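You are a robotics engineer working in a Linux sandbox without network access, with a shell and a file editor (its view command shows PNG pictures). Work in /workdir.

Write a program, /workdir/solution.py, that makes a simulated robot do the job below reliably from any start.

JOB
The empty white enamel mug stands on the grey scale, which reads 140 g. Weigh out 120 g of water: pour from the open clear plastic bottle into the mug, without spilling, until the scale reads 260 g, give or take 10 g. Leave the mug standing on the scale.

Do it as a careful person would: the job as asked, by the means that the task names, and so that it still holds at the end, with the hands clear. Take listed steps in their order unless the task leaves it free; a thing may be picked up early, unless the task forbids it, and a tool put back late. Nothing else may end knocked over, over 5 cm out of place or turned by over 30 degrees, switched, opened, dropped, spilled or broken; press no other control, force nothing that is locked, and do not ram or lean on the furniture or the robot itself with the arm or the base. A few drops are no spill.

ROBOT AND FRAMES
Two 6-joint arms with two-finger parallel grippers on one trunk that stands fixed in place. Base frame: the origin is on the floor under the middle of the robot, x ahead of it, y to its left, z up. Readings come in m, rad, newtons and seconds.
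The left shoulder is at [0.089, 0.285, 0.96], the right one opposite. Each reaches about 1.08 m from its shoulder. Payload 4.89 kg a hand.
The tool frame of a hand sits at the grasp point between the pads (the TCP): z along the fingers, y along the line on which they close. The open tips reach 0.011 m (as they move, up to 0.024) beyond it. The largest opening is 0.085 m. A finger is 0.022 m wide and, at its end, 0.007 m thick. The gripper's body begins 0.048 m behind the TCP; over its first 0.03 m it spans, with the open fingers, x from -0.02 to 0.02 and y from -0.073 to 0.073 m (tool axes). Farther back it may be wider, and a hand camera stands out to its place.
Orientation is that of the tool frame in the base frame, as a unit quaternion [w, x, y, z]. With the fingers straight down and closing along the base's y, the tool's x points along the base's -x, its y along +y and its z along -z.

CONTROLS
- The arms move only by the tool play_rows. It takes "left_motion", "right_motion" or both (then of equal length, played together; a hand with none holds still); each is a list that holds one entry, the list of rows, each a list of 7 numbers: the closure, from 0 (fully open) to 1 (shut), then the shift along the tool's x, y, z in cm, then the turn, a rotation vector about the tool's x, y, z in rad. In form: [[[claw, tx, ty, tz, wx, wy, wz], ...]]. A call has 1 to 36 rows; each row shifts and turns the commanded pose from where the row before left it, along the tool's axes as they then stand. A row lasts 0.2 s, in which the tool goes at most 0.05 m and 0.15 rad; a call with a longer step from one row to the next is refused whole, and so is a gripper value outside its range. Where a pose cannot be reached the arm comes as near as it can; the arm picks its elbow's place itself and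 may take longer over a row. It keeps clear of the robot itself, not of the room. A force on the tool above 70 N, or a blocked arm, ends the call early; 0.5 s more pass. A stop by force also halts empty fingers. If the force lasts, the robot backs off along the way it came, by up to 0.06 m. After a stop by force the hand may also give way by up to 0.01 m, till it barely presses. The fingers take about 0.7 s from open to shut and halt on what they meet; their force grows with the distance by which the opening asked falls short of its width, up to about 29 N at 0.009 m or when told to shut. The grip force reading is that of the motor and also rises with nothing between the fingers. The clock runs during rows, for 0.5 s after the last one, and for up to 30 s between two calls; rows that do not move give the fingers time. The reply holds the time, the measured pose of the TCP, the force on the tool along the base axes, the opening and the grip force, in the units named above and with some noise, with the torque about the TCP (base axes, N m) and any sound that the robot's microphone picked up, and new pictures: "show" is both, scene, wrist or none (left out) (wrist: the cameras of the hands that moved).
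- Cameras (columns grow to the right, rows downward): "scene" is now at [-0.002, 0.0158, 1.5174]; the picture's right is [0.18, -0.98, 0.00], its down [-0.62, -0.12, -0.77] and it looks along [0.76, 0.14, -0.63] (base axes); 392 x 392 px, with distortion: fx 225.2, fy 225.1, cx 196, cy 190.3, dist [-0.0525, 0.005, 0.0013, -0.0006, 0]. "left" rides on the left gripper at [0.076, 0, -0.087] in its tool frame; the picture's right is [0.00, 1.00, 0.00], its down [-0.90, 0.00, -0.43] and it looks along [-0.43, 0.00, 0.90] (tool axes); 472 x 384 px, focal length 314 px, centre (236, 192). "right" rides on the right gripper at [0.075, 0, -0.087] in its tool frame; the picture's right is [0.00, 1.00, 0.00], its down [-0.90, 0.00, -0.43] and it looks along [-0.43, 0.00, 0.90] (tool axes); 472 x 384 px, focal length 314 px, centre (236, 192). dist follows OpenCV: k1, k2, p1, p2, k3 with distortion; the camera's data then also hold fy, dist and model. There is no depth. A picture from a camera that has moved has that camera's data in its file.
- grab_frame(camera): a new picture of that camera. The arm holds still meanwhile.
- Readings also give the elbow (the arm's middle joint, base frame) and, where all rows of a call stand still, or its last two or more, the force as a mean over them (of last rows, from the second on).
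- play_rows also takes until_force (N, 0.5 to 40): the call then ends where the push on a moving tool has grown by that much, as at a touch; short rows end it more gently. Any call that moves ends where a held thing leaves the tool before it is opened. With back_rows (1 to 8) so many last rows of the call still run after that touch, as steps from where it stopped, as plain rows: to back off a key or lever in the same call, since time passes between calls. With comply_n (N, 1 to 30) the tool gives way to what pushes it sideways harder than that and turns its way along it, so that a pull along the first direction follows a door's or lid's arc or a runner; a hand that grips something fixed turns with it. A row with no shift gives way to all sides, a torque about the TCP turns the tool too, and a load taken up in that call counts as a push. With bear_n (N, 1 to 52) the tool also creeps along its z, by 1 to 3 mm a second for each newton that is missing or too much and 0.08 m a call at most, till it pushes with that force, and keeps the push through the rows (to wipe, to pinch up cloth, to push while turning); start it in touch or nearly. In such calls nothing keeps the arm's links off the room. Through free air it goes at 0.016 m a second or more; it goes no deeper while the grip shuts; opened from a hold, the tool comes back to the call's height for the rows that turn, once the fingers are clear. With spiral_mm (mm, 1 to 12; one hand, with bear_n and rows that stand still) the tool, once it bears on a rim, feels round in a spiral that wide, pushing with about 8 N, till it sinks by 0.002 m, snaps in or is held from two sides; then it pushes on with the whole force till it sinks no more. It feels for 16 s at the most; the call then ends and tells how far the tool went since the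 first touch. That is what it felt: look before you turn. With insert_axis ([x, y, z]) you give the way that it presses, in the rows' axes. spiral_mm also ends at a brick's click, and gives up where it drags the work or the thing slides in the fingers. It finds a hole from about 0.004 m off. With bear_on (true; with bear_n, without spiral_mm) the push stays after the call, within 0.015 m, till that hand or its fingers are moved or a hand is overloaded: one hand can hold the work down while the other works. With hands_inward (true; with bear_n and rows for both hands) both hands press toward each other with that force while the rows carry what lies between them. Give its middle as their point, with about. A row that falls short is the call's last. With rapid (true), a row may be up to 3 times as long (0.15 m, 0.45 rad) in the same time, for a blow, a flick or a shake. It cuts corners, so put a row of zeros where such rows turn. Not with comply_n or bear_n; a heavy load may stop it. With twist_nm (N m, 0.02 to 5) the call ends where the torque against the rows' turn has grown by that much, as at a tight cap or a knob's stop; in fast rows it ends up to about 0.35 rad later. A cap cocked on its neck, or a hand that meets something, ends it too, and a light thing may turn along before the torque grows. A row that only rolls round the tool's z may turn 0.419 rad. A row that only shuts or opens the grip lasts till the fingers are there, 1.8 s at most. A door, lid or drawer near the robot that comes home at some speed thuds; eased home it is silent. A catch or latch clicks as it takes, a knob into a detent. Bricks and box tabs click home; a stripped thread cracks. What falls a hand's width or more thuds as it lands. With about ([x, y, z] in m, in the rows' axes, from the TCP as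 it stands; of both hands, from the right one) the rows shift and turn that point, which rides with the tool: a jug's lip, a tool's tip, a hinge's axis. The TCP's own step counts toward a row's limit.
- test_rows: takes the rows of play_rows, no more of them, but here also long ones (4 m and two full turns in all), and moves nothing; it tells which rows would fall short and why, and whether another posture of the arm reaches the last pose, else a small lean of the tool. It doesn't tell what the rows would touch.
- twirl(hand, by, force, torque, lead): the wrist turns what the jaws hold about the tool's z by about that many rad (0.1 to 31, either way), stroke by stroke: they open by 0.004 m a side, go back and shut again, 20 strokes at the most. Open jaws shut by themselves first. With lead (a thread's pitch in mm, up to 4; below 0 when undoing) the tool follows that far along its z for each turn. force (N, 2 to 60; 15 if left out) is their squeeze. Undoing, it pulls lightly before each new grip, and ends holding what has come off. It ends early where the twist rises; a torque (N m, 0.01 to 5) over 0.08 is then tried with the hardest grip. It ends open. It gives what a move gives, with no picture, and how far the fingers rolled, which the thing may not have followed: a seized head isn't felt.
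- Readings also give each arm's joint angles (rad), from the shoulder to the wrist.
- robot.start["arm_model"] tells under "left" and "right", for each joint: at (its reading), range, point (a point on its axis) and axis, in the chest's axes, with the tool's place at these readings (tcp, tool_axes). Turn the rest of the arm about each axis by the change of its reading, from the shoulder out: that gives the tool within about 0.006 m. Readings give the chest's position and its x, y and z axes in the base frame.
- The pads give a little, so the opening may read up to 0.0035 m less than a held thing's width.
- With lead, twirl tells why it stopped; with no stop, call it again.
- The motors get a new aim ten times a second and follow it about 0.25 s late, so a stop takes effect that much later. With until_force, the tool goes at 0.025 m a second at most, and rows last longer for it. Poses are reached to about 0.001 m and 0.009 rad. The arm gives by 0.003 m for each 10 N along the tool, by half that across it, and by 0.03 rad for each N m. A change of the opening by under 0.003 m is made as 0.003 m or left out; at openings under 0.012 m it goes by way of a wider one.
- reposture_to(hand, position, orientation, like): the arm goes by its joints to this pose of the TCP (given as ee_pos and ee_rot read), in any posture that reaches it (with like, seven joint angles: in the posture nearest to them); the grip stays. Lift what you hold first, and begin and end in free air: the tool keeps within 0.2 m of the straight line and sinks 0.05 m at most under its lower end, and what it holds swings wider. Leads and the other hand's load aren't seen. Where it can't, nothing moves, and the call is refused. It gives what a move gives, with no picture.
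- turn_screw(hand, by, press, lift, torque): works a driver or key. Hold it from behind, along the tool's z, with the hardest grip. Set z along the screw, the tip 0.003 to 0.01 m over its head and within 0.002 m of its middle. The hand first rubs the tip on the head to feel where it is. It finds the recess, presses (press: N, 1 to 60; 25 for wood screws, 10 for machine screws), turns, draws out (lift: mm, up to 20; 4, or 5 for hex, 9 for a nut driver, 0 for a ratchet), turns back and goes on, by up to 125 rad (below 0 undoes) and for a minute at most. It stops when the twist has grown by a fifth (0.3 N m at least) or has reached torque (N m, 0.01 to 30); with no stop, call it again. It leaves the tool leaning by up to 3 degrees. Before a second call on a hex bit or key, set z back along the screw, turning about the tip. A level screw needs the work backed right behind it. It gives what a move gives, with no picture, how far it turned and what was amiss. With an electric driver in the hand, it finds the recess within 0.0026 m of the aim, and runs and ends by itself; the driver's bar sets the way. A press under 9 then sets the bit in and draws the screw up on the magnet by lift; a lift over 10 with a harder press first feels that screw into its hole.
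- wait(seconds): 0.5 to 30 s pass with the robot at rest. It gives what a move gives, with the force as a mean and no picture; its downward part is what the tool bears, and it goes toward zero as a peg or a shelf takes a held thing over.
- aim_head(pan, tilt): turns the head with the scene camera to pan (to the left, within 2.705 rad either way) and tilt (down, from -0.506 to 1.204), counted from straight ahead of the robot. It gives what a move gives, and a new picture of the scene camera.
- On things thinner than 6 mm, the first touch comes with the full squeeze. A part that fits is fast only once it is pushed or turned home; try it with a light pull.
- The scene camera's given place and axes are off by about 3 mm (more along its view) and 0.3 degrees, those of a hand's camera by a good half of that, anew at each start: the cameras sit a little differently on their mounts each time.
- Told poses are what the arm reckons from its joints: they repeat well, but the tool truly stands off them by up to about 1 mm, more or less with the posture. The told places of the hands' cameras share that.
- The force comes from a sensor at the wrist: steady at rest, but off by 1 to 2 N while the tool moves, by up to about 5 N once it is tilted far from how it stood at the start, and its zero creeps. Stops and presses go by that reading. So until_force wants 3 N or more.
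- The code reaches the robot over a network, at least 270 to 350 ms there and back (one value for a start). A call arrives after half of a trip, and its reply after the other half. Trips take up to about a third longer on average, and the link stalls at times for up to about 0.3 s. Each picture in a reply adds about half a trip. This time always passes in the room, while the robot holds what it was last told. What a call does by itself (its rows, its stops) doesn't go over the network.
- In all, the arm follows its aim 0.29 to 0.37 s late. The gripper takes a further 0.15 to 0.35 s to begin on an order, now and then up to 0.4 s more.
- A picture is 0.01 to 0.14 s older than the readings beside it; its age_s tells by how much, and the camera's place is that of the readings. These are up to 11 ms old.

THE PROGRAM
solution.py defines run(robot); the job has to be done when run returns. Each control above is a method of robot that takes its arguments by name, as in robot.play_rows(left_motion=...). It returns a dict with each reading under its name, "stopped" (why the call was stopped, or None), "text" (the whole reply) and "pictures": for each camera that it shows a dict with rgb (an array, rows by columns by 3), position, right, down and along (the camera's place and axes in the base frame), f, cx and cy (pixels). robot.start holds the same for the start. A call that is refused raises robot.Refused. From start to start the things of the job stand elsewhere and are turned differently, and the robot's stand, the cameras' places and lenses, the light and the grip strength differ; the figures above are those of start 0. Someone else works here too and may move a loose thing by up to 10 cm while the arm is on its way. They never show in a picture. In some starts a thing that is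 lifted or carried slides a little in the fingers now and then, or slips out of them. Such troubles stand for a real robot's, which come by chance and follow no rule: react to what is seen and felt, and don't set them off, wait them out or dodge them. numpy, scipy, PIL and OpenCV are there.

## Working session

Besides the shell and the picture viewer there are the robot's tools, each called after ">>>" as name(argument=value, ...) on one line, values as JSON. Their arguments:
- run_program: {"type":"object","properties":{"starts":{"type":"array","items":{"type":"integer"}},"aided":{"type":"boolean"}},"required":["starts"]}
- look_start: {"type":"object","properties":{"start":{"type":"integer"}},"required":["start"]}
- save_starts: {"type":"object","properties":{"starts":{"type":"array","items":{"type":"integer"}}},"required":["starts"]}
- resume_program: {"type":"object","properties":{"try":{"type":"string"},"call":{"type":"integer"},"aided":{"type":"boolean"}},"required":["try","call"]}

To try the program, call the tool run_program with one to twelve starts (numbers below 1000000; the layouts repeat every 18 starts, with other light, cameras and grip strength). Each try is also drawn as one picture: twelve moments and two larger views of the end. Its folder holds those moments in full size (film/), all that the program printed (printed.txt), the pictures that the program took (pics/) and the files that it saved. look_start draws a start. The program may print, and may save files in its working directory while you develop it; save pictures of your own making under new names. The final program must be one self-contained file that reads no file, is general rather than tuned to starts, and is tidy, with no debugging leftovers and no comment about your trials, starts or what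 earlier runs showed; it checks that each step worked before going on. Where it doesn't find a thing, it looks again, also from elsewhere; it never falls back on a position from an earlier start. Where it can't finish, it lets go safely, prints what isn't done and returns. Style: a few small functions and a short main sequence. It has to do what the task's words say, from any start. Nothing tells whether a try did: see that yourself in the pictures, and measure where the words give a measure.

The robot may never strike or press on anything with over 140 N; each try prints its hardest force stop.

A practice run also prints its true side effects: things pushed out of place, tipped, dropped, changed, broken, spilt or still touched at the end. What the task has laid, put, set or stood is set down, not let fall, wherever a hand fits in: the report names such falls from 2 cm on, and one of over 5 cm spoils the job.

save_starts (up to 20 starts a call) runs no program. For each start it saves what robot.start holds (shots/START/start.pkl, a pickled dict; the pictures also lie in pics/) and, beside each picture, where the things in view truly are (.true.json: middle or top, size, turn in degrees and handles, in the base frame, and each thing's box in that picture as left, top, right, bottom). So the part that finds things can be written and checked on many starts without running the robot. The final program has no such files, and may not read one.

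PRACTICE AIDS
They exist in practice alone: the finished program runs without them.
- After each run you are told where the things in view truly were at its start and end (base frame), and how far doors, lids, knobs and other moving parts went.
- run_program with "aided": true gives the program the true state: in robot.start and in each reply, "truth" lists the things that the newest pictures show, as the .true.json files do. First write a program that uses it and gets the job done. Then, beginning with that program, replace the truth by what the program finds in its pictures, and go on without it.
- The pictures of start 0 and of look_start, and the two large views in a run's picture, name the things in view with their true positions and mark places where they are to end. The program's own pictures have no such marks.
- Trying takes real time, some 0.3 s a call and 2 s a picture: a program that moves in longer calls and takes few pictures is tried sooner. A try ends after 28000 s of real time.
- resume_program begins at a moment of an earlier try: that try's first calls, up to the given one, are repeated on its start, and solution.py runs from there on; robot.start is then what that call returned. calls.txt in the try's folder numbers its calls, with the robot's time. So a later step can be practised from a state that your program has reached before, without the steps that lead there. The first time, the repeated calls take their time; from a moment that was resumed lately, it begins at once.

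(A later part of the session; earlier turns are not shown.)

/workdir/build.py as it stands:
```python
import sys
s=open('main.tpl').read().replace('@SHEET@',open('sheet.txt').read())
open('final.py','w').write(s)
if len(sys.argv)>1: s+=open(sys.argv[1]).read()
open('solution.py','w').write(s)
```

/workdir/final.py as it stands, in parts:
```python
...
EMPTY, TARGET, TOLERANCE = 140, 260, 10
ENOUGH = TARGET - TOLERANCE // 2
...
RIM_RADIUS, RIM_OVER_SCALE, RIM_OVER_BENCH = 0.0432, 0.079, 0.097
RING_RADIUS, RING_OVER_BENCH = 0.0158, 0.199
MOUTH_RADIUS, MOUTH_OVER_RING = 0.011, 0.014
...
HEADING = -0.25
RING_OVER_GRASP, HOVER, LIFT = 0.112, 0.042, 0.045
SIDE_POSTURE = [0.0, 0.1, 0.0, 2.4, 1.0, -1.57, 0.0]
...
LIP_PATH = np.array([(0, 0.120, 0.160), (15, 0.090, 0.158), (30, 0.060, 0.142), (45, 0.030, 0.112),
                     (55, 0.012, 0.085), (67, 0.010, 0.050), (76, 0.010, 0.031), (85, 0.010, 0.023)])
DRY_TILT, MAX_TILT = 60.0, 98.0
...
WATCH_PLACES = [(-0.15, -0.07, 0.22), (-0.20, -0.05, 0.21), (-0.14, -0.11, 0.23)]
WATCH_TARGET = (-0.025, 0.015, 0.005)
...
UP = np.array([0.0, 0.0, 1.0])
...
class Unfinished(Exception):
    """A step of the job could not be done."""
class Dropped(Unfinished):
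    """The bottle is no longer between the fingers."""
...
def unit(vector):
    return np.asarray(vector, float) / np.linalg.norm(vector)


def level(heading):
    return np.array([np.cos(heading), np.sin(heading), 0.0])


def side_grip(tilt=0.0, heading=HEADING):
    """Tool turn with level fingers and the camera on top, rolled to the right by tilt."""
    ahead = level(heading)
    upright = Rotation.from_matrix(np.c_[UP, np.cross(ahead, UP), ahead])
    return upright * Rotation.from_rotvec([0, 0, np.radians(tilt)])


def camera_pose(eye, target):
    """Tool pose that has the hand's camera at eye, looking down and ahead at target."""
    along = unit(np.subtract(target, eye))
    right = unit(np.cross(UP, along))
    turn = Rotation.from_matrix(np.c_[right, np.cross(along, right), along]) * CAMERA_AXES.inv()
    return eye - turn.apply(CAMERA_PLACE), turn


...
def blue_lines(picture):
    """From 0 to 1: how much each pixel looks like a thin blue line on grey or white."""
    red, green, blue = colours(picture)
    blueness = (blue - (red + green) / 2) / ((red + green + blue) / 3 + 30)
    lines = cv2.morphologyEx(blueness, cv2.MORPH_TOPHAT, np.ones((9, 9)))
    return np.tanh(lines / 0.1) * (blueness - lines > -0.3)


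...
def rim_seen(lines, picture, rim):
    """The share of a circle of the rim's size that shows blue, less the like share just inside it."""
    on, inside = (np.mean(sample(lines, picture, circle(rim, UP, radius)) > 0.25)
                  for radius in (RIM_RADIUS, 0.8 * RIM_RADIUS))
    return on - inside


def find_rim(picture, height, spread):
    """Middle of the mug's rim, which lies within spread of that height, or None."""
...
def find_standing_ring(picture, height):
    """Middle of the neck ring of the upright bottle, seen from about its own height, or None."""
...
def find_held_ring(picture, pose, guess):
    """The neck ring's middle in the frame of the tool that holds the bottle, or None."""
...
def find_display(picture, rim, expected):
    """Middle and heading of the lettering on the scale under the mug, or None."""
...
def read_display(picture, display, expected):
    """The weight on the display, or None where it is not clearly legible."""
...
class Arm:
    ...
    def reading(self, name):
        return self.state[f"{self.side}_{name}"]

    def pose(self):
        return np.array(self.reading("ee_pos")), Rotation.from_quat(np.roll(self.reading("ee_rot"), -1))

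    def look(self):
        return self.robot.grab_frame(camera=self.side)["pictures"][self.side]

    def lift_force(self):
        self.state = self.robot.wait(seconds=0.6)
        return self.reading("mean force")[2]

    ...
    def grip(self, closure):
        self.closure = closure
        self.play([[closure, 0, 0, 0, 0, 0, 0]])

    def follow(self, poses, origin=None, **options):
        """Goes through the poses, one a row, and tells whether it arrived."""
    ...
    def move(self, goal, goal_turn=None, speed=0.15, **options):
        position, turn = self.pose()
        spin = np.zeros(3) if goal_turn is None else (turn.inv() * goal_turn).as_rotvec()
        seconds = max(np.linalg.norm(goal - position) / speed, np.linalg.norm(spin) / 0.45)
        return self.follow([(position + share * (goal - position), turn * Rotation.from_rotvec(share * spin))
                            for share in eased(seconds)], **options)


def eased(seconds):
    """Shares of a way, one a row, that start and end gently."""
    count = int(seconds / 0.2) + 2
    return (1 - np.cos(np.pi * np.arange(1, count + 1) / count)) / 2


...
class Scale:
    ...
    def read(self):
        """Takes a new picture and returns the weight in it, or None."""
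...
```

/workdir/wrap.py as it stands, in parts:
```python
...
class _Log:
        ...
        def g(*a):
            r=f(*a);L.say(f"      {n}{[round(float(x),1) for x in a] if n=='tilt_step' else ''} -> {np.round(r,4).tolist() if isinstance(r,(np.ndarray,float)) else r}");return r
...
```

```bash
cd /workdir && cp main.tpl main_v1.tpl && python3 - <<'E'
s=open('main.tpl').read()
head=s[:s.index('# ---------------------------------------------------------------- the scale, watched by the right hand')]
head=head.replace('''class Dropped(Unfinished):
    """The bottle is no longer between the fingers."""''','''class Slipped(Unfinished):
    """The bottle has to be taken anew: it has sunk onto the bench, left the fingers or met something."""''')
head=head.replace('''RING_OVER_GRASP, HOVER, LIFT = 0.112, 0.042, 0.045
''','''RING_OVER_GRASP, HOVER, LIFT, MAX_SLIDE = 0.112, 0.042, 0.045, 0.02
''')
tail='''# ---------------------------------------------------------------- the scale, watched by the right hand

class Scale:
    def __init__(self, arm):
        self.arm, self.grams = arm, EMPTY
        self.rim = self.display = self.picture = None

    def find(self):
        """Looks over the bench for the mug, then from close by."""
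        for x, y in ((0.70, -0.20), (0.68, -0.40), (0.74, -0.05), (0.55, -0.20)):
            self.arm.move(*camera_pose(np.array([x, y, 1.15]), [x + 0.18, y, 0.75]))
            self.rim = find_rim(self.arm.look(), 0.80, 0.10)
            if self.rim is not None and self.watch():
                return
        raise Unfinished("the mug and the scale's display were not found")

    def watch(self, first=0):
        """Puts the camera where it can both measure the rim and read the display, and tells whether it can."""
        for eye in np.roll(WATCH_PLACES, -first, axis=0):
            aim = self.rim
            self.arm.move(*camera_pose(aim + eye, aim + WATCH_TARGET))
            picture = self.arm.look()
            rim = find_rim(picture, aim[2], 0.025)
            if rim is not None:
                self.rim, self.display = rim, find_display(picture, rim, self.grams)
                if np.linalg.norm(rim - aim) < 0.03 and self.in_view():
                    return True
        return False

    def in_view(self):
        """Takes a new picture, and tells whether it shows the weight and the mug in its place."""
        for _ in range(0 if self.display is None else 2):
            self.picture = self.arm.look()
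            grams = read_display(self.picture, self.display, self.grams)
            if grams is not None:
                self.grams = grams
                return rim_seen(blue_lines(self.picture), self.picture, self.rim) > 0.35
        return False

    def weigh(self):
        if not (self.in_view() or self.watch()):
            raise Unfinished("the mug and the scale's display can no longer be seen")
        return self.grams


# ---------------------------------------------------------------- the bottle, handled by the left hand

class Bottle:
    def __init__(self, arm, bench):
        self.arm, self.ring_height = arm, bench + RING_OVER_BENCH
        self.home = None        # where its neck ring stood at first
        self.held = None        # its neck ring in the tool's frame
        self.unloaded = None    # the upward force reading without its weight
        self.rim = None         # the rim that it is poured over
        self.tilt = 0.0

    def standing_ring(self):
        return find_standing_ring(self.arm.look(), self.ring_height)

    def hover(self, ring, gap):
        """Hand position from which the camera sees the ring, with the bottle gap ahead of the grasp point."""
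        return np.r_[ring[:2], self.ring_height - RING_OVER_GRASP + HOVER] - gap * level(HEADING)

    def turn_hand_level(self):
        for place in ([0.52, 0.25, 1.00], [0.50, 0.35, 1.08], [0.58, 0.30, 1.15]):
            if self.arm.reposture(place, side_grip(), SIDE_POSTURE):
                return
        raise Unfinished("the left hand could not be turned for a grasp from the side")

    def search(self):
        """Scans the bench from its front, with the camera level with the neck ring."""
        for y, heading in ((0.25, -0.1), (0.25, -0.55), (0.30, 0.35), (0.12, -0.2), (0.42, -0.2)):
            self.arm.move(self.hover([0.52, y], 0.0), side_grip(heading=heading))
            ring = self.standing_ring()
            if ring is not None:
                return ring
        raise Unfinished("no upright bottle was found")

    def approach(self):
        """Brings the open fingers round the bottle in stages, with a new look after each."""
        gaps, stage, ring = (0.20, 0.12, 0.06, 0.0), 0, None
        for _ in range(20):
            ring = self.search() if ring is None else ring
            arrived = self.arm.move(self.hover(ring, gaps[stage]), side_grip(), speed=0.1 if stage else 0.15)
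            aim, ring = ring, self.standing_ring()
            if ring is None or not arrived or np.linalg.norm((ring - aim)[:2]) > 0.006 + gaps[stage] ** 2:
                self.arm.back_off(max(0.0, 0.15 - gaps[stage]))
                stage = 0
            elif gaps[stage] > 0:
                stage += 1
            else:
                return ring
        raise Unfinished("the bottle could not be reached")

    def in_hand(self):
        return self.arm.closure > 0 and 0.048 < self.arm.reading("opening") < 0.072

    def check(self, fine=True):
        if not (fine and self.in_hand()):
            raise Slipped("the bottle did not stay in the grip")

    def hangs(self):
        """Whether the hand feels the bottle's weight and does not see it standing between the fingers."""
        ring = self.standing_ring()
        sunk = ring is not None and np.linalg.norm((ring - self.arm.pose()[0])[:2]) < 0.04
        return not sunk and self.arm.lift_force() < self.unloaded - 1.2

    def carry(self, goal, speed=0.08):
        """Carries the upright bottle in stretches, with a check after each."""
        start = self.arm.pose()[0]
        for share in np.linspace(0, 1, int(np.linalg.norm(goal - start) / 0.12) + 2)[1:]:
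            self.check(self.arm.move(start + share * (goal - start), side_grip(), speed) and self.hangs())

    def pick_up(self):
        ring = self.approach()
        self.home = ring if self.home is None else self.home
        self.held = np.array([RING_OVER_GRASP, 0.0, 0.0])
        self.arm.move(ring - UP * RING_OVER_GRASP, side_grip(), speed=0.08)
        self.unloaded = self.arm.lift_force()
        self.arm.grip(1.0)
        self.check()
        self.carry(self.arm.pose()[0] + UP * LIFT, speed=0.05)

    def pour_pose(self, tilt):
        short, height = (np.interp(tilt, LIP_PATH[:, 0], LIP_PATH[:, column]) for column in (1, 2))
        lip = self.held + MOUTH_OVER_RING * unit(self.held) + (0, MOUTH_RADIUS, 0)
        turn = side_grip(tilt)
        return self.rim + short * level(HEADING + np.pi / 2) + height * UP - turn.apply(lip), turn

    def bring_to(self, rim):
        self.rim = rim
        self.carry(self.pour_pose(0.0)[0])

    def tip(self, tilt, rate=20.0):
        """Rolls the bottle along the lip's path, a slight change in a single row; tells whether it arrived."""
        start, self.tilt = self.tilt, tilt
        if abs(tilt - start) <= 3:
            return self.arm.follow([self.pour_pose(tilt)], origin=self.pour_pose(start))
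        return self.arm.follow([self.pour_pose(start + share * (tilt - start))
                                for share in eased(abs(tilt - start) / rate)])

    def track(self, picture):
        """Keeps the lip in place if the bottle shifts in the fingers, and tells whether it still sits well."""
        held = find_held_ring(picture, self.arm.pose(), self.held)
        if held is None or np.linalg.norm(held - (RING_OVER_GRASP, 0, 0)) > MAX_SLIDE:
            return False
        if np.linalg.norm(held - self.held) > 0.005:
            self.held = held
            self.check(self.arm.move(*self.pour_pose(self.tilt), speed=0.02))
        return True

    def carry_home(self):
        self.carry(self.home - side_grip().apply(self.held) + UP * LIFT)

    def lower(self):
        """Sinks till the bench stops the hand twice at the same height."""
        for _ in range(6):
            position = self.arm.pose()[0]
            self.arm.move(np.r_[position[:2], self.ring_height - RING_OVER_GRASP - 0.02], speed=0.05, until_force=4)
            if position[2] - self.arm.pose()[0][2] < 0.002:
                return

    def set_down(self):
        """Stands the bottle where the hand is, if it still has it, lets go and draws back."""
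        if self.tilt:
            self.tip(0.0)
        if self.in_hand():
            self.lower()
        self.arm.grip(0.0)
        self.arm.back_off(0.10)
        self.arm.move(self.hover(self.arm.pose()[0], 0.05), side_grip())

    def is_home(self):
        ring = self.standing_ring()
        return ring is not None and np.linalg.norm((ring - self.home)[:2]) < 0.04


# ---------------------------------------------------------------- the job

def tilt_step(tilt, missing, gained):
    """Degrees to tilt further, given the grams still missing and those gained in the last step."""
    grams_per_degree = np.interp(tilt, (55, 64, 70, 76, 82), (1, 3, 6, 14, 22))
    still_to_run = 7.5 * max(gained, 0) ** (2 / 3) - gained
    wanted = min(missing + 10, 42)
    return float(np.clip(0.5 * (wanted - still_to_run) / grams_per_degree, 0.0, 3.0))


def pour(bottle, scale):
    """Tilts step by step until the weight is there, or until the camera no longer vouches for the pour."""
    bottle.bring_to(scale.rim)
    bottle.check(bottle.tip(DRY_TILT))
    before = scale.grams
    for _ in range(120):
        if bottle.tilt > MAX_TILT or not scale.in_view():
            break
        gained, before = scale.grams - before, scale.grams
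        if scale.grams + 0.7 * gained >= TARGET - 1 or not bottle.track(scale.picture):
            break
        bottle.check(bottle.tip(bottle.tilt + tilt_step(bottle.tilt, TARGET - scale.grams, gained)))
    bottle.check(bottle.tip(DRY_TILT))
    bottle.check(bottle.tip(0.0))


def use_bottle(bottle, scale):
    """Takes the bottle, pours what is missing and carries it back; whatever happens, it is set down."""
    try:
        bottle.pick_up()
        if (scale.in_view() or scale.watch()) and scale.grams < ENOUGH:
            pour(bottle, scale)
        bottle.carry_home()
    except Slipped:
        pass
    finally:
        if bottle.arm.closure:
            bottle.set_down()


def run(robot):
    scale = Scale(Arm(robot, "right"))
    try:
        scale.find()
        bottle = Bottle(Arm(robot, "left"), scale.rim[2] - RIM_OVER_BENCH)
        bottle.turn_hand_level()
        for attempt in range(1, 9):
            use_bottle(bottle, scale)
            if scale.weigh() < ENOUGH:
                scale.watch(attempt)
            elif bottle.is_home():
                break
        if abs(scale.weigh() - TARGET) > TOLERANCE:
            raise Unfinished(f"the scale reads {scale.grams} g instead of {TARGET} g")
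        if not bottle.is_home():
            raise Unfinished("the bottle is not seen standing in its place")
        print(f"Done: the scale reads {scale.grams} g.")
    except (Unfinished, robot.Refused) as problem:
        print("Not done:", problem)
'''
head=head.replace('''                            for share in eased(seconds)], **options)

''','''                            for share in eased(seconds)], **options)

    def back_off(self, distance):
        position, turn = self.pose()
        self.move(position - turn.apply([0, 0, distance]), speed=0.1)

    def reposture(self, goal, turn, like):
        try:
            self.state = self.robot.reposture_to(
                hand=self.side, position=goal, orientation=np.roll(turn.as_quat(), 1).tolist(), like=like)
        except self.robot.Refused:
            return False
        return not self.state["stopped"]

''',1)
open('main.tpl','w').write(head+tail)
E
python3 build.py wrap.py && python3 -c "import solution" && grep -n "back_off\|def reposture" main.tpl
```

```text
308:    def back_off(self, distance):
312:    def reposture(self, goal, turn, like):
413:                self.arm.back_off(max(0.0, 0.15 - gaps[stage]))
496:        self.arm.back_off(0.10)
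```

```bash
cd /workdir && python3 - <<'E'
s=open('main.tpl').read()
a=s.index('    def lower(self):');b=s.index('    def set_down(self):')
s=s[:a]+'''    def lower(self):
        """Sinks till the bench has stopped the hand twice at the same height."""
        floor, last = np.r_[self.arm.pose()[0][:2], self.ring_height - RING_OVER_GRASP - 0.02], np.inf
        for _ in range(6):
            self.arm.move(floor, speed=0.05, until_force=5)
            if last - self.arm.pose()[0][2] < 0.002:
                return
            last = self.arm.pose()[0][2]

'''+s[b:]
a=s.index('    def tip(self');b=s.index('    def track(self')
s=s[:a]+'''    def tip(self, tilt, rate=20.0):
        """Rolls the bottle along the lip's path, a slight change in a single row; tells whether it arrived."""
        change = tilt - self.tilt
        if abs(change) <= 3:
            arrived = self.arm.follow([self.pour_pose(tilt)], origin=self.pour_pose(self.tilt))
        else:
            arrived = self.arm.follow([self.pour_pose(self.tilt + share * change) for share in eased(abs(change) / rate)])
        self.tilt = tilt if arrived else np.degrees((side_grip().inv() * self.arm.pose()[1]).magnitude())
        return arrived

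'''+s[b:]
open('main.tpl','w').write(s)
w=open('wrap.py').read()
open('wrap.py','w').write(w)
E
python3 build.py wrap.py && python3 -c "import solution"
```

```text
(no output)
```

>>> run_program(starts=[25,1,2,30], aided=true)

```text
start 25: the program ran to its end; ended at 119 s after 96 calls; force stops 0; side effects: none; picture: runs/007_start25/film.png
truly, at the start (base frame, m): water bottle middle [0.957, 0.241, 0.816], turned 9.0 degrees; enamel mug middle [0.883, -0.18, 0.768], turned -90.0 degrees; scrap scale tare button middle [0.779, -0.22, 0.729], slid to -0.0 (shut 0.0, open 0.002)
truly, at the end (base frame, m): water bottle middle [0.958, 0.241, 0.816], turned 9.0 degrees; enamel mug middle [0.883, -0.18, 0.768], turned -90.0 degrees; lid middle [0.85, 0.28, 0.716], turned -90.0 degrees; scrap scale tare button middle [0.779, -0.22, 0.729], slid to -0.0 (shut 0.0, open 0.002); copper lead snip middle [0.771, 0.082, 0.712], turned 0.0 degrees; scrap scale middle [0.865, -0.165, 0.719], turned -90.0 degrees; long flat screwdriver middle [1.046, 0.37, 0.726], turned 85.0 degrees; long bolt middle [0.866, 0.038, 0.714], turned 132.0 degrees; finished copper bundle middle [0.85, -0.36, 0.737], turned -105.0 degrees; copper bin middle [0.87, -0.355, 0.752], turned -90.0 degrees; finished copper bundle middle [0.935, -0.35, 0.737], turned -80.0 degrees; copper lead snip middle [0.801, 0.001, 0.712], turned -70.0 degrees; copper wire ball middle [0.771, 0.587, 0.728], turned -62.0 degrees; spring clip middle [1.163, 0.258, 0.726], turned -60.0 degrees; copper wire middle [0.907, 0.644, 0.771]; pliers handle middle [1.119, -0.112, 0.721], turned to 0.0 degrees (shut 0.0, open 32.0)
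truly, parts that move: scrap scale tare button slides from 0 (shut) to 2 (open) mm: -0 at the start, -0 to -0 on the way, -0 at the end; pliers handle turns from 0 (shut) to 32 (open) degrees: 0 at the start, 0 to 0 on the way, 0 at the end
Done: the scale reads 259 g.

start 1: the program ran to its end; ended at 162 s after 130 calls; force stops 0; side effects: none; picture: runs/007_start1/film.png
truly, at the start (base frame, m): water bottle middle [0.825, 0.303, 0.816], turned 145.0 degrees; enamel mug middle [0.883, -0.23, 0.768], turned -90.0 degrees
truly, at the end (base frame, m): water bottle middle [0.84, 0.298, 0.816], turned 151.0 degrees; enamel mug middle [0.883, -0.23, 0.768], turned -90.0 degrees; lid middle [0.85, 0.23, 0.716], turned -90.0 degrees; scrap scale tare button middle [0.779, -0.27, 0.729], slid to -0.0 (shut 0.0, open 0.002); copper wire ball middle [0.771, 0.537, 0.728], turned -62.0 degrees; scrap scale middle [0.865, -0.215, 0.719], turned -90.0 degrees; finished copper bundle middle [0.85, -0.41, 0.737], turned -105.0 degrees; copper bin middle [0.87, -0.405, 0.752], turned -90.0 degrees; copper lead snip middle [0.801, -0.049, 0.712], turned -70.0 degrees; finished copper bundle middle [0.935, -0.4, 0.737], turned -80.0 degrees; long bolt middle [0.866, -0.012, 0.714], turned 132.0 degrees; copper lead snip middle [0.771, 0.032, 0.712], turned 0.0 degrees; long flat screwdriver middle [1.046, 0.32, 0.726], turned 85.0 degrees; plastic bin middle [0.87, -0.575, 0.752], turned -90.0 degrees; pliers handle middle [1.119, -0.162, 0.721], turned to 0.0 degrees (shut 0.0, open 32.0); combination pliers middle [1.165, -0.172, 0.72], turned -138.0 degrees
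truly, parts that move: scrap scale tare button slides from 0 (shut) to 2 (open) mm: -0 at the start, -0 to -0 on the way, -0 at the end; pliers handle turns from 0 (shut) to 32 (open) degrees: 0 at the start, 0 to 0 on the way, 0 at the end
Done: the scale reads 261 g.

start 2: the program ran to its end; ended at 137 s after 102 calls; force stops 0; side effects: none; picture: runs/007_start2/film.png
truly, at the start (base frame, m): water bottle middle [0.974, 0.357, 0.816], turned 177.0 degrees; enamel mug middle [0.933, -0.18, 0.768], turned -90.0 degrees
truly, at the end (base frame, m): water bottle middle [0.975, 0.355, 0.816], turned 176.0 degrees; enamel mug middle [0.933, -0.18, 0.768], turned -90.0 degrees; lid middle [0.9, 0.28, 0.716], turned -90.0 degrees; copper wire ball middle [0.821, 0.587, 0.728], turned -62.0 degrees; scrap scale tare button middle [0.829, -0.22, 0.729], slid to -0.0 (shut 0.0, open 0.002); scrap scale middle [0.915, -0.165, 0.719], turned -90.0 degrees; finished copper bundle middle [0.9, -0.36, 0.737], turned -105.0 degrees; copper bin middle [0.92, -0.355, 0.752], turned -90.0 degrees; copper wire middle [0.957, 0.643, 0.771]; finished copper bundle middle [0.985, -0.35, 0.737], turned -80.0 degrees; copper lead snip middle [0.851, 0.001, 0.712], turned -70.0 degrees; long flat screwdriver middle [1.096, 0.37, 0.726], turned 85.0 degrees; long bolt middle [0.916, 0.037, 0.714], turned 132.0 degrees; copper lead snip middle [0.821, 0.082, 0.712], turned 0.0 degrees; pliers handle middle [1.169, -0.112, 0.721], turned to 0.0 degrees (shut 0.0, open 32.0); plastic bin middle [0.92, -0.525, 0.752], turned -90.0 degrees
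truly, parts that move: scrap scale tare button slides from 0 (shut) to 2 (open) mm: -0 at the start, -0 to -0 on the way, -0 at the end; pliers handle turns from 0 (shut) to 32 (open) degrees: 0 at the start, 0 to 0 on the way, 0 at the end
Done: the scale reads 264 g.

start 30: the program ran to its end; ended at 115 s after 90 calls; force stops 0; side effects: none; picture: runs/007_start30/film.png
truly, at the start (base frame, m): water bottle middle [1.008, 0.052, 0.816], turned -137.0 degrees; enamel mug middle [0.883, -0.23, 0.768], turned -90.0 degrees
truly, at the end (base frame, m): water bottle middle [1.009, 0.052, 0.816], turned -137.0 degrees; enamel mug middle [0.883, -0.23, 0.768], turned -90.0 degrees; long bolt middle [0.866, -0.012, 0.714], turned 132.0 degrees; copper lead snip middle [0.771, 0.032, 0.712], turned 0.0 degrees; copper lead snip middle [0.801, -0.049, 0.712], turned -70.0 degrees; scrap scale tare button middle [0.779, -0.27, 0.729], slid to -0.0 (shut 0.0, open 0.002); scrap scale middle [0.865, -0.215, 0.719], turned -90.0 degrees; long flat screwdriver middle [1.046, 0.32, 0.726], turned 85.0 degrees; finished copper bundle middle [0.85, -0.41, 0.737], turned -105.0 degrees; copper bin middle [0.87, -0.405, 0.752], turned -90.0 degrees; finished copper bundle middle [0.935, -0.4, 0.737], turned -80.0 degrees; spring clip middle [1.163, 0.208, 0.726], turned -60.0 degrees; pliers handle middle [1.119, -0.162, 0.721], turned to 0.0 degrees (shut 0.0, open 32.0); plastic bin middle [0.87, -0.575, 0.752], turned -90.0 degrees; combination pliers middle [1.165, -0.172, 0.72], turned -138.0 degrees
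truly, parts that move: scrap scale tare button slides from 0 (shut) to 2 (open) mm: -0 at the start, -0 to -0 on the way, -0 at the end; pliers handle turns from 0 (shut) to 32 (open) degrees: 0 at the start, 0 to 0 on the way, 0 at the end
Done: the scale reads 260 g.
```

```bash
cd /workdir && sed -n 24,48p runs/007_start25/trace.txt | cut -c1-175; echo; grep -v "read_display\|find_held\|tilt_step" runs/007_start1/trace.txt | sed -n 22,75p | cut -c1-175
```

```text
16 grab_frame left bottle [0.957, 0.241, 0.816] yaw 9.0 tilt 0 inhand [-22.0, 1.0, 1.0] mug [0.883, -0.18, 0.768]
      find_standing_ring -> [0.9559, 0.2421, 0.9103]
17 play_rows L t=26.9 L=[0.956, 0.2425, 0.7978] F=[-0.8, -1.2, 6.4] op=0.0852
18 wait  t=28.3 L=[0.956, 0.2425, 0.798] F=[-0.67, -1.09, 6.17] op=0.0852
19 play_rows L t=30.5 L=[0.9559, 0.2425, 0.798] F=[-0.74, -1.04, 6.2] op=0.06
20 play_rows L t=32.6 L=[0.9553, 0.2426, 0.8422] F=[-1.0, -0.7, 1.0] op=0.06
21 grab_frame left bottle [0.957, 0.241, 0.861] yaw 9.0 tilt 0 inhand [19.0, 1.0, 2.0] mug [0.883, -0.18, 0.768]
      find_standing_ring -> None
22 wait  t=34.5 L=[0.9554, 0.2425, 0.8423] F=[-0.97, -0.73, 0.93] op=0.06
23 grab_frame right bottle [0.957, 0.241, 0.861] yaw 9.0 tilt 0 inhand [19.0, 1.0, 2.0] mug [0.883, -0.18, 0.768]
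      read_display -> 140
24 play_rows L t=37.3 L=[0.9421, 0.1491, 0.8418] F=[-1.2, -0.1, 1.5] op=0.06
25 grab_frame left bottle [0.944, 0.148, 0.86] yaw 9.0 tilt 0 inhand [18.0, 1.0, 2.0] mug [0.883, -0.18, 0.768]
      find_standing_ring -> None
26 wait  t=39.2 L=[0.9421, 0.1491, 0.8418] F=[-0.91, -0.25, 1.36] op=0.06
27 play_rows L t=41.5 L=[0.9287, 0.056, 0.8405] F=[-0.2, -0.2, 1.5] op=0.06
28 grab_frame left bottle [0.93, 0.055, 0.859] yaw 9.0 tilt 0 inhand [18.0, 1.0, 2.0] mug [0.883, -0.18, 0.768]
      find_standing_ring -> None
29 wait  t=43.4 L=[0.9288, 0.0563, 0.8405] F=[-0.4, -0.12, 1.41] op=0.06
30 play_rows L t=45.7 L=[0.9148, -0.0384, 0.8393] F=[-1.2, -0.9, 1.1] op=0.06
31 grab_frame left bottle [0.916, -0.04, 0.858] yaw 9.0 tilt 1 inhand [19.0, 1.0, 1.0] mug [0.883, -0.18, 0.768]
      find_standing_ring -> None
32 wait  t=47.5 L=[0.9147, -0.0382, 0.8392] F=[-1.05, -0.71, 1.1] op=0.06
33 play_rows L t=51.9 L=[0.9141, -0.0424, 0.8233] F=[-0.9, -1.0, 2.1] op=0.06
34 grab_frame right bottle [0.911, -0.059, 0.833] yaw -2.0 tilt 60 inhand [19.0, 0.0, 1.0] mug [0.883, -0.18, 0.768]

15 play_rows L t=23.5 L=[0.8278, 0.3019, 0.8384] F=[0.5, 1.4, -3.4] op=0.0852
16 grab_frame left bottle [0.825, 0.303, 0.816] yaw 145.0 tilt 0 inhand [-22.0, -0.0, -3.0] mug [0.883, -0.23, 0.768]
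      find_standing_ring -> [0.8275, 0.3021, 0.907]
17 play_rows L t=25.6 L=[0.8278, 0.3028, 0.7949] F=[0.6, 1.0, -2.6] op=0.0852
18 wait  t=27.0 L=[0.8278, 0.3028, 0.7949] F=[0.51, 1.36, -2.53] op=0.0852
19 play_rows L t=29.5 L=[0.8277, 0.3028, 0.795] F=[0.57, 1.24, -2.46] op=0.0592
20 play_rows L t=32.2 L=[0.8277, 0.3027, 0.8395] F=[0.5, 1.0, -7.0] op=0.0583
21 grab_frame left bottle [0.824, 0.302, 0.822] yaw 153.0 tilt 0 inhand [-18.0, 2.0, -3.0] mug [0.883, -0.23, 0.768]
      find_standing_ring -> [0.8318, 0.3003, 0.9129]
22 play_rows L t=34.2 L=[0.8277, 0.3027, 0.8346] F=[0.6, 1.2, -4.8] op=0.0583 STOP stopped in row 3 (left hand): the force on the tool changed by as much as was asked; the com
23 play_rows L t=35.5 L=[0.8277, 0.3026, 0.8346] F=[0.4, 0.5, -5.3] op=0.0583 STOP stopped in row 2 (left hand): the force on the tool changed by as much as was asked; the com
24 play_rows L t=37.2 L=[0.8276, 0.3026, 0.8346] F=[0.5, 0.88, -3.44] op=0.0852
25 play_rows L t=39.3 L=[0.7302, 0.3272, 0.8345] F=[1.1, 0.8, -2.8] op=0.0852
26 play_rows L t=40.8 L=[0.6816, 0.339, 0.8387] F=[1.1, 0.5, -2.7] op=0.0852
27 grab_frame right bottle [0.824, 0.302, 0.816] yaw 153.0 tilt 0 inhand [-23.0, 0.0, 147.0] mug [0.883, -0.23, 0.768]
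28 play_rows R t=43.1 L=[0.6821, 0.3389, 0.8386] F=[0.7, 0.6, -2.0] op=0.0852
29 grab_frame right bottle [0.824, 0.302, 0.816] yaw 153.0 tilt 0 inhand [-23.0, -0.0, 147.0] mug [0.883, -0.23, 0.768]
      find_rim -> [0.8827, -0.2162, 0.8077]
      find_display -> (array([ 0.77919283, -0.21672439,  0.72868114]), np.float64(0.0))
30 grab_frame right bottle [0.824, 0.302, 0.816] yaw 153.0 tilt 0 inhand [-23.0, -0.0, 147.0] mug [0.883, -0.23, 0.768]
31 play_rows L t=47.1 L=[0.5202, 0.2508, 0.8382] F=[1.3, 0.3, -3.2] op=0.0852
32 grab_frame left bottle [0.824, 0.302, 0.816] yaw 153.0 tilt 0 inhand [-24.0, -81.0, 297.0] mug [0.883, -0.23, 0.768]
      find_standing_ring -> [0.8387, 0.3036, 0.908]
33 play_rows L t=49.8 L=[0.6452, 0.3532, 0.8381] F=[0.8, 0.3, -2.6] op=0.0852
34 grab_frame left bottle [0.824, 0.302, 0.816] yaw 153.0 tilt 0 inhand [-22.0, 6.0, 186.0] mug [0.883, -0.23, 0.768]
      find_standing_ring -> [0.8313, 0.3, 0.9079]
35 play_rows L t=52.2 L=[0.7154, 0.3295, 0.8382] F=[0.8, 0.8, -2.4] op=0.0852
36 grab_frame left bottle [0.824, 0.302, 0.816] yaw 153.0 tilt 0 inhand [-22.0, -0.0, 112.0] mug [0.883, -0.23, 0.768]
      find_standing_ring -> [0.8306, 0.3002, 0.9075]
37 play_rows L t=54.3 L=[0.7714, 0.3145, 0.8384] F=[0.7, 0.4, -2.7] op=0.0852
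38 grab_frame left bottle [0.824, 0.302, 0.816] yaw 153.0 tilt 0 inhand [-22.0, -1.0, 54.0] mug [0.883, -0.23, 0.768]
      find_standing_ring -> [0.8287, 0.3009, 0.9075]
39 play_rows L t=56.4 L=[0.8294, 0.3005, 0.8391] F=[0.5, 0.7, -2.8] op=0.0852
40 grab_frame left bottle [0.824, 0.302, 0.816] yaw 153.0 tilt 0 inhand [-23.0, 0.0, -6.0] mug [0.883, -0.23, 0.768]
      find_standing_ring -> [0.8272, 0.3014, 0.9069]
41 play_rows L t=58.5 L=[0.827, 0.3014, 0.7953] F=[0.4, 0.5, -2.2] op=0.0852
42 wait  t=59.9 L=[0.827, 0.3014, 0.7954] F=[0.53, 0.77, -2.24] op=0.0852
43 play_rows L t=62.1 L=[0.827, 0.3015, 0.7954] F=[1.0, 0.67, -2.09] op=0.0583
44 play_rows L t=64.2 L=[0.8271, 0.3016, 0.8401] F=[0.5, 1.0, -6.8] op=0.058
45 grab_frame left bottle [0.824, 0.301, 0.857] yaw 151.0 tilt 2 inhand [17.0, 1.0, -3.0] mug [0.883, -0.23, 0.768]
      find_standing_ring -> None
46 wait  t=66.1 L=[0.8271, 0.3016, 0.8399] F=[0.53, 0.8, -7.13] op=0.058
47 grab_frame right bottle [0.824, 0.301, 0.857] yaw 151.0 tilt 2 inhand [17.0, 1.0, -3.0] mug [0.883, -0.23, 0.768]
48 play_rows L t=69.0 L=[0.8486, 0.2039, 0.8401] F=[0.5, 1.4, -6.7] op=0.058
49 grab_frame left bottle [0.845, 0.204, 0.857] yaw 151.0 tilt 2 inhand [17.0, 1.0, -4.0] mug [0.883, -0.23, 0.768]
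      find_standing_ring -> None
50 wait  t=70.8 L=[0.8486, 0.2042, 0.8401] F=[0.52, 1.41, -6.87] op=0.058
51 play_rows L t=73.3 L=[0.8719, 0.1064, 0.8401] F=[0.4, 0.6, -7.1] op=0.058
52 grab_frame left bottle [0.868, 0.106, 0.857] yaw 151.0 tilt 2 inhand [17.0, 1.0, -4.0] mug [0.883, -0.23, 0.768]
      find_standing_ring -> None
53 wait  t=75.1 L=[0.8719, 0.1064, 0.8402] F=[0.3, 0.92, -6.79] op=0.058
54 play_rows L t=77.6 L=[0.8932, 0.0082, 0.8405] F=[0.4, 1.4, -6.7] op=0.058
55 grab_frame left bottle [0.89, 0.008, 0.858] yaw 151.0 tilt 2 inhand [18.0, 1.0, -3.0] mug [0.883, -0.23, 0.768]
      find_standing_ring -> None
```

```bash
cd /workdir && python3 - <<'E'
s=open('main.tpl').read()
s=s.replace('''import cv2
import numpy''','''from itertools import cycle

import cv2
import numpy''')
s=s.replace('''        self.arm, self.grams = arm, EMPTY
''','''        self.arm, self.grams, self.places = arm, EMPTY, cycle(WATCH_PLACES)
''')
a=s.index('    def watch(self');b=s.index('            picture = self.arm.look()\n            rim = find_rim')
s=s[:a]+'''    def watch(self):
        """Moves the camera on to a place where it can measure the rim and read the display; tells whether it can."""
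        for _ in WATCH_PLACES:
            aim = self.rim
            self.arm.move(*camera_pose(aim + next(self.places), aim + WATCH_TARGET))
'''+s[b:]
a=s.index('def use_bottle(')
s=s[:a]+'''def use_bottle(bottle, scale):
    """Takes the bottle, pours what is missing and carries it back; whatever happens, it is set down."""
    try:
        bottle.pick_up()
        if (scale.in_view() or scale.watch()) and scale.grams < ENOUGH:
            pour(bottle, scale)
            if not scale.in_view() or scale.grams < ENOUGH:
                scale.watch()
        bottle.carry_home()
    except Slipped:
        pass
    finally:
        if bottle.arm.closure:
            bottle.set_down()


def weigh_out(bottle, scale):
    """Goes on until the settled reading is high enough and the bottle stands where it stood."""
    for _ in range(8):
        use_bottle(bottle, scale)
        if scale.weigh() >= ENOUGH and bottle.is_home():
            break
    if abs(scale.grams - TARGET) > TOLERANCE:
        raise Unfinished(f"the scale reads {scale.grams} g instead of {TARGET} g")
    if not bottle.is_home():
        raise Unfinished("the bottle is not back in its place")


def run(robot):
    try:
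        scale = Scale(Arm(robot, "right"))
        scale.find()
        bottle = Bottle(Arm(robot, "left"), scale.rim[2] - RIM_OVER_BENCH)
        bottle.turn_hand_level()
        weigh_out(bottle, scale)
        print(f"Done: the scale reads {scale.grams} g.")
    except (Unfinished, robot.Refused) as problem:
        print("Not done:", problem)
'''
open('main.tpl','w').write(s)
E
python3 build.py wrap.py && python3 -c "import solution"
cat > tr2.py <<'E'
import sys,re
# one-line summary a run
for d in sys.argv[1:]:
    L=open(d+'/trace.txt').read().split('\n')
    reads=[re.search(r'-> (\w+)',l).group(1) for l in L if 'read_display' in l]
    tilts=[float(re.search(r'\[([\d.]+)',l).group(1)) for l in L if 'tilt_step' in l]
    first=[float(re.search(r'\[([\d.]+)',l).group(1)) for l in L if 'tilt_step' in l and ', 120.0,' not in l]
    ev=[];last=None;op=1;pos=None;mug=None
    for l in L:
        m=re.search(r'op=([\d.]+)',l)
        if m: op=float(m.group(1))
        m=re.search(r'^(\d+) .*bottle (\[.*?\]) yaw (\S+) tilt (\S+) inhand (\[.*?\])',l)
        if m:
            v=eval(m.group(5));p=eval(m.group(2))
            if op<0.075:
                pos=None
                if last is None or max(abs(a-b) for a,b in zip(v,last))>2.5: ev.append(f"#{m.group(1)}:{[int(x) for x in v]}t{m.group(4)}".replace(' ',''));last=v
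            else:
                last=None
                if pos is not None and max(abs(a-b) for a,b in zip(p,pos))>0.004: ev.append(f"#{m.group(1)}:MOVED{pos}->{p}")
                pos=p
        m=re.search(r'^(\d+) .*mug (\[.*?\])',l)
        if m:
            p=eval(m.group(2))
            if mug and max(abs(a-b) for a,b in zip(p,mug))>0.003: ev.append(f"#{m.group(1)}:MUG{p}")
            mug=p
        if 'TEXT' in l: ev.append(l.split(' ')[0]+l[l.index('TEXT'):][:80])
        if 'STOP' in l and 'changed by as much' not in l: ev.append(l.split(' ')[0]+l[l.index('STOP'):][:100])
    print(d[5:],'tilt',first[:1],max(tilts or [0]),'None',reads.count('None'),sum('held_ring -> None' in l for l in L),'end',' '.join(reads[-8:]),'|',' '.join(ev))
E
python3 tr2.py runs/007*
```

```text
007_start1 tilt [79.0] 84.8 None 0 0 end 222 229 236 244 251 256 261 261 | #21:[-18,2,-3]t0 #45:[17,1,-3]t2 #61:[12,1,-5]t60 #111:[8,2,-6]t5
007_start2 tilt [79.0] 84.0 None 0 0 end 220 227 236 244 252 260 264 264 | #21:[19,1,-1]t1
007_start25 tilt [79.0] 84.2 None 0 0 end 213 222 232 241 249 255 259 259 | #21:[19,1,2]t0
007_start30 tilt [79.0] 84.2 None 0 0 end 214 224 232 241 249 255 260 260 | #21:[19,-1,0]t0
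```

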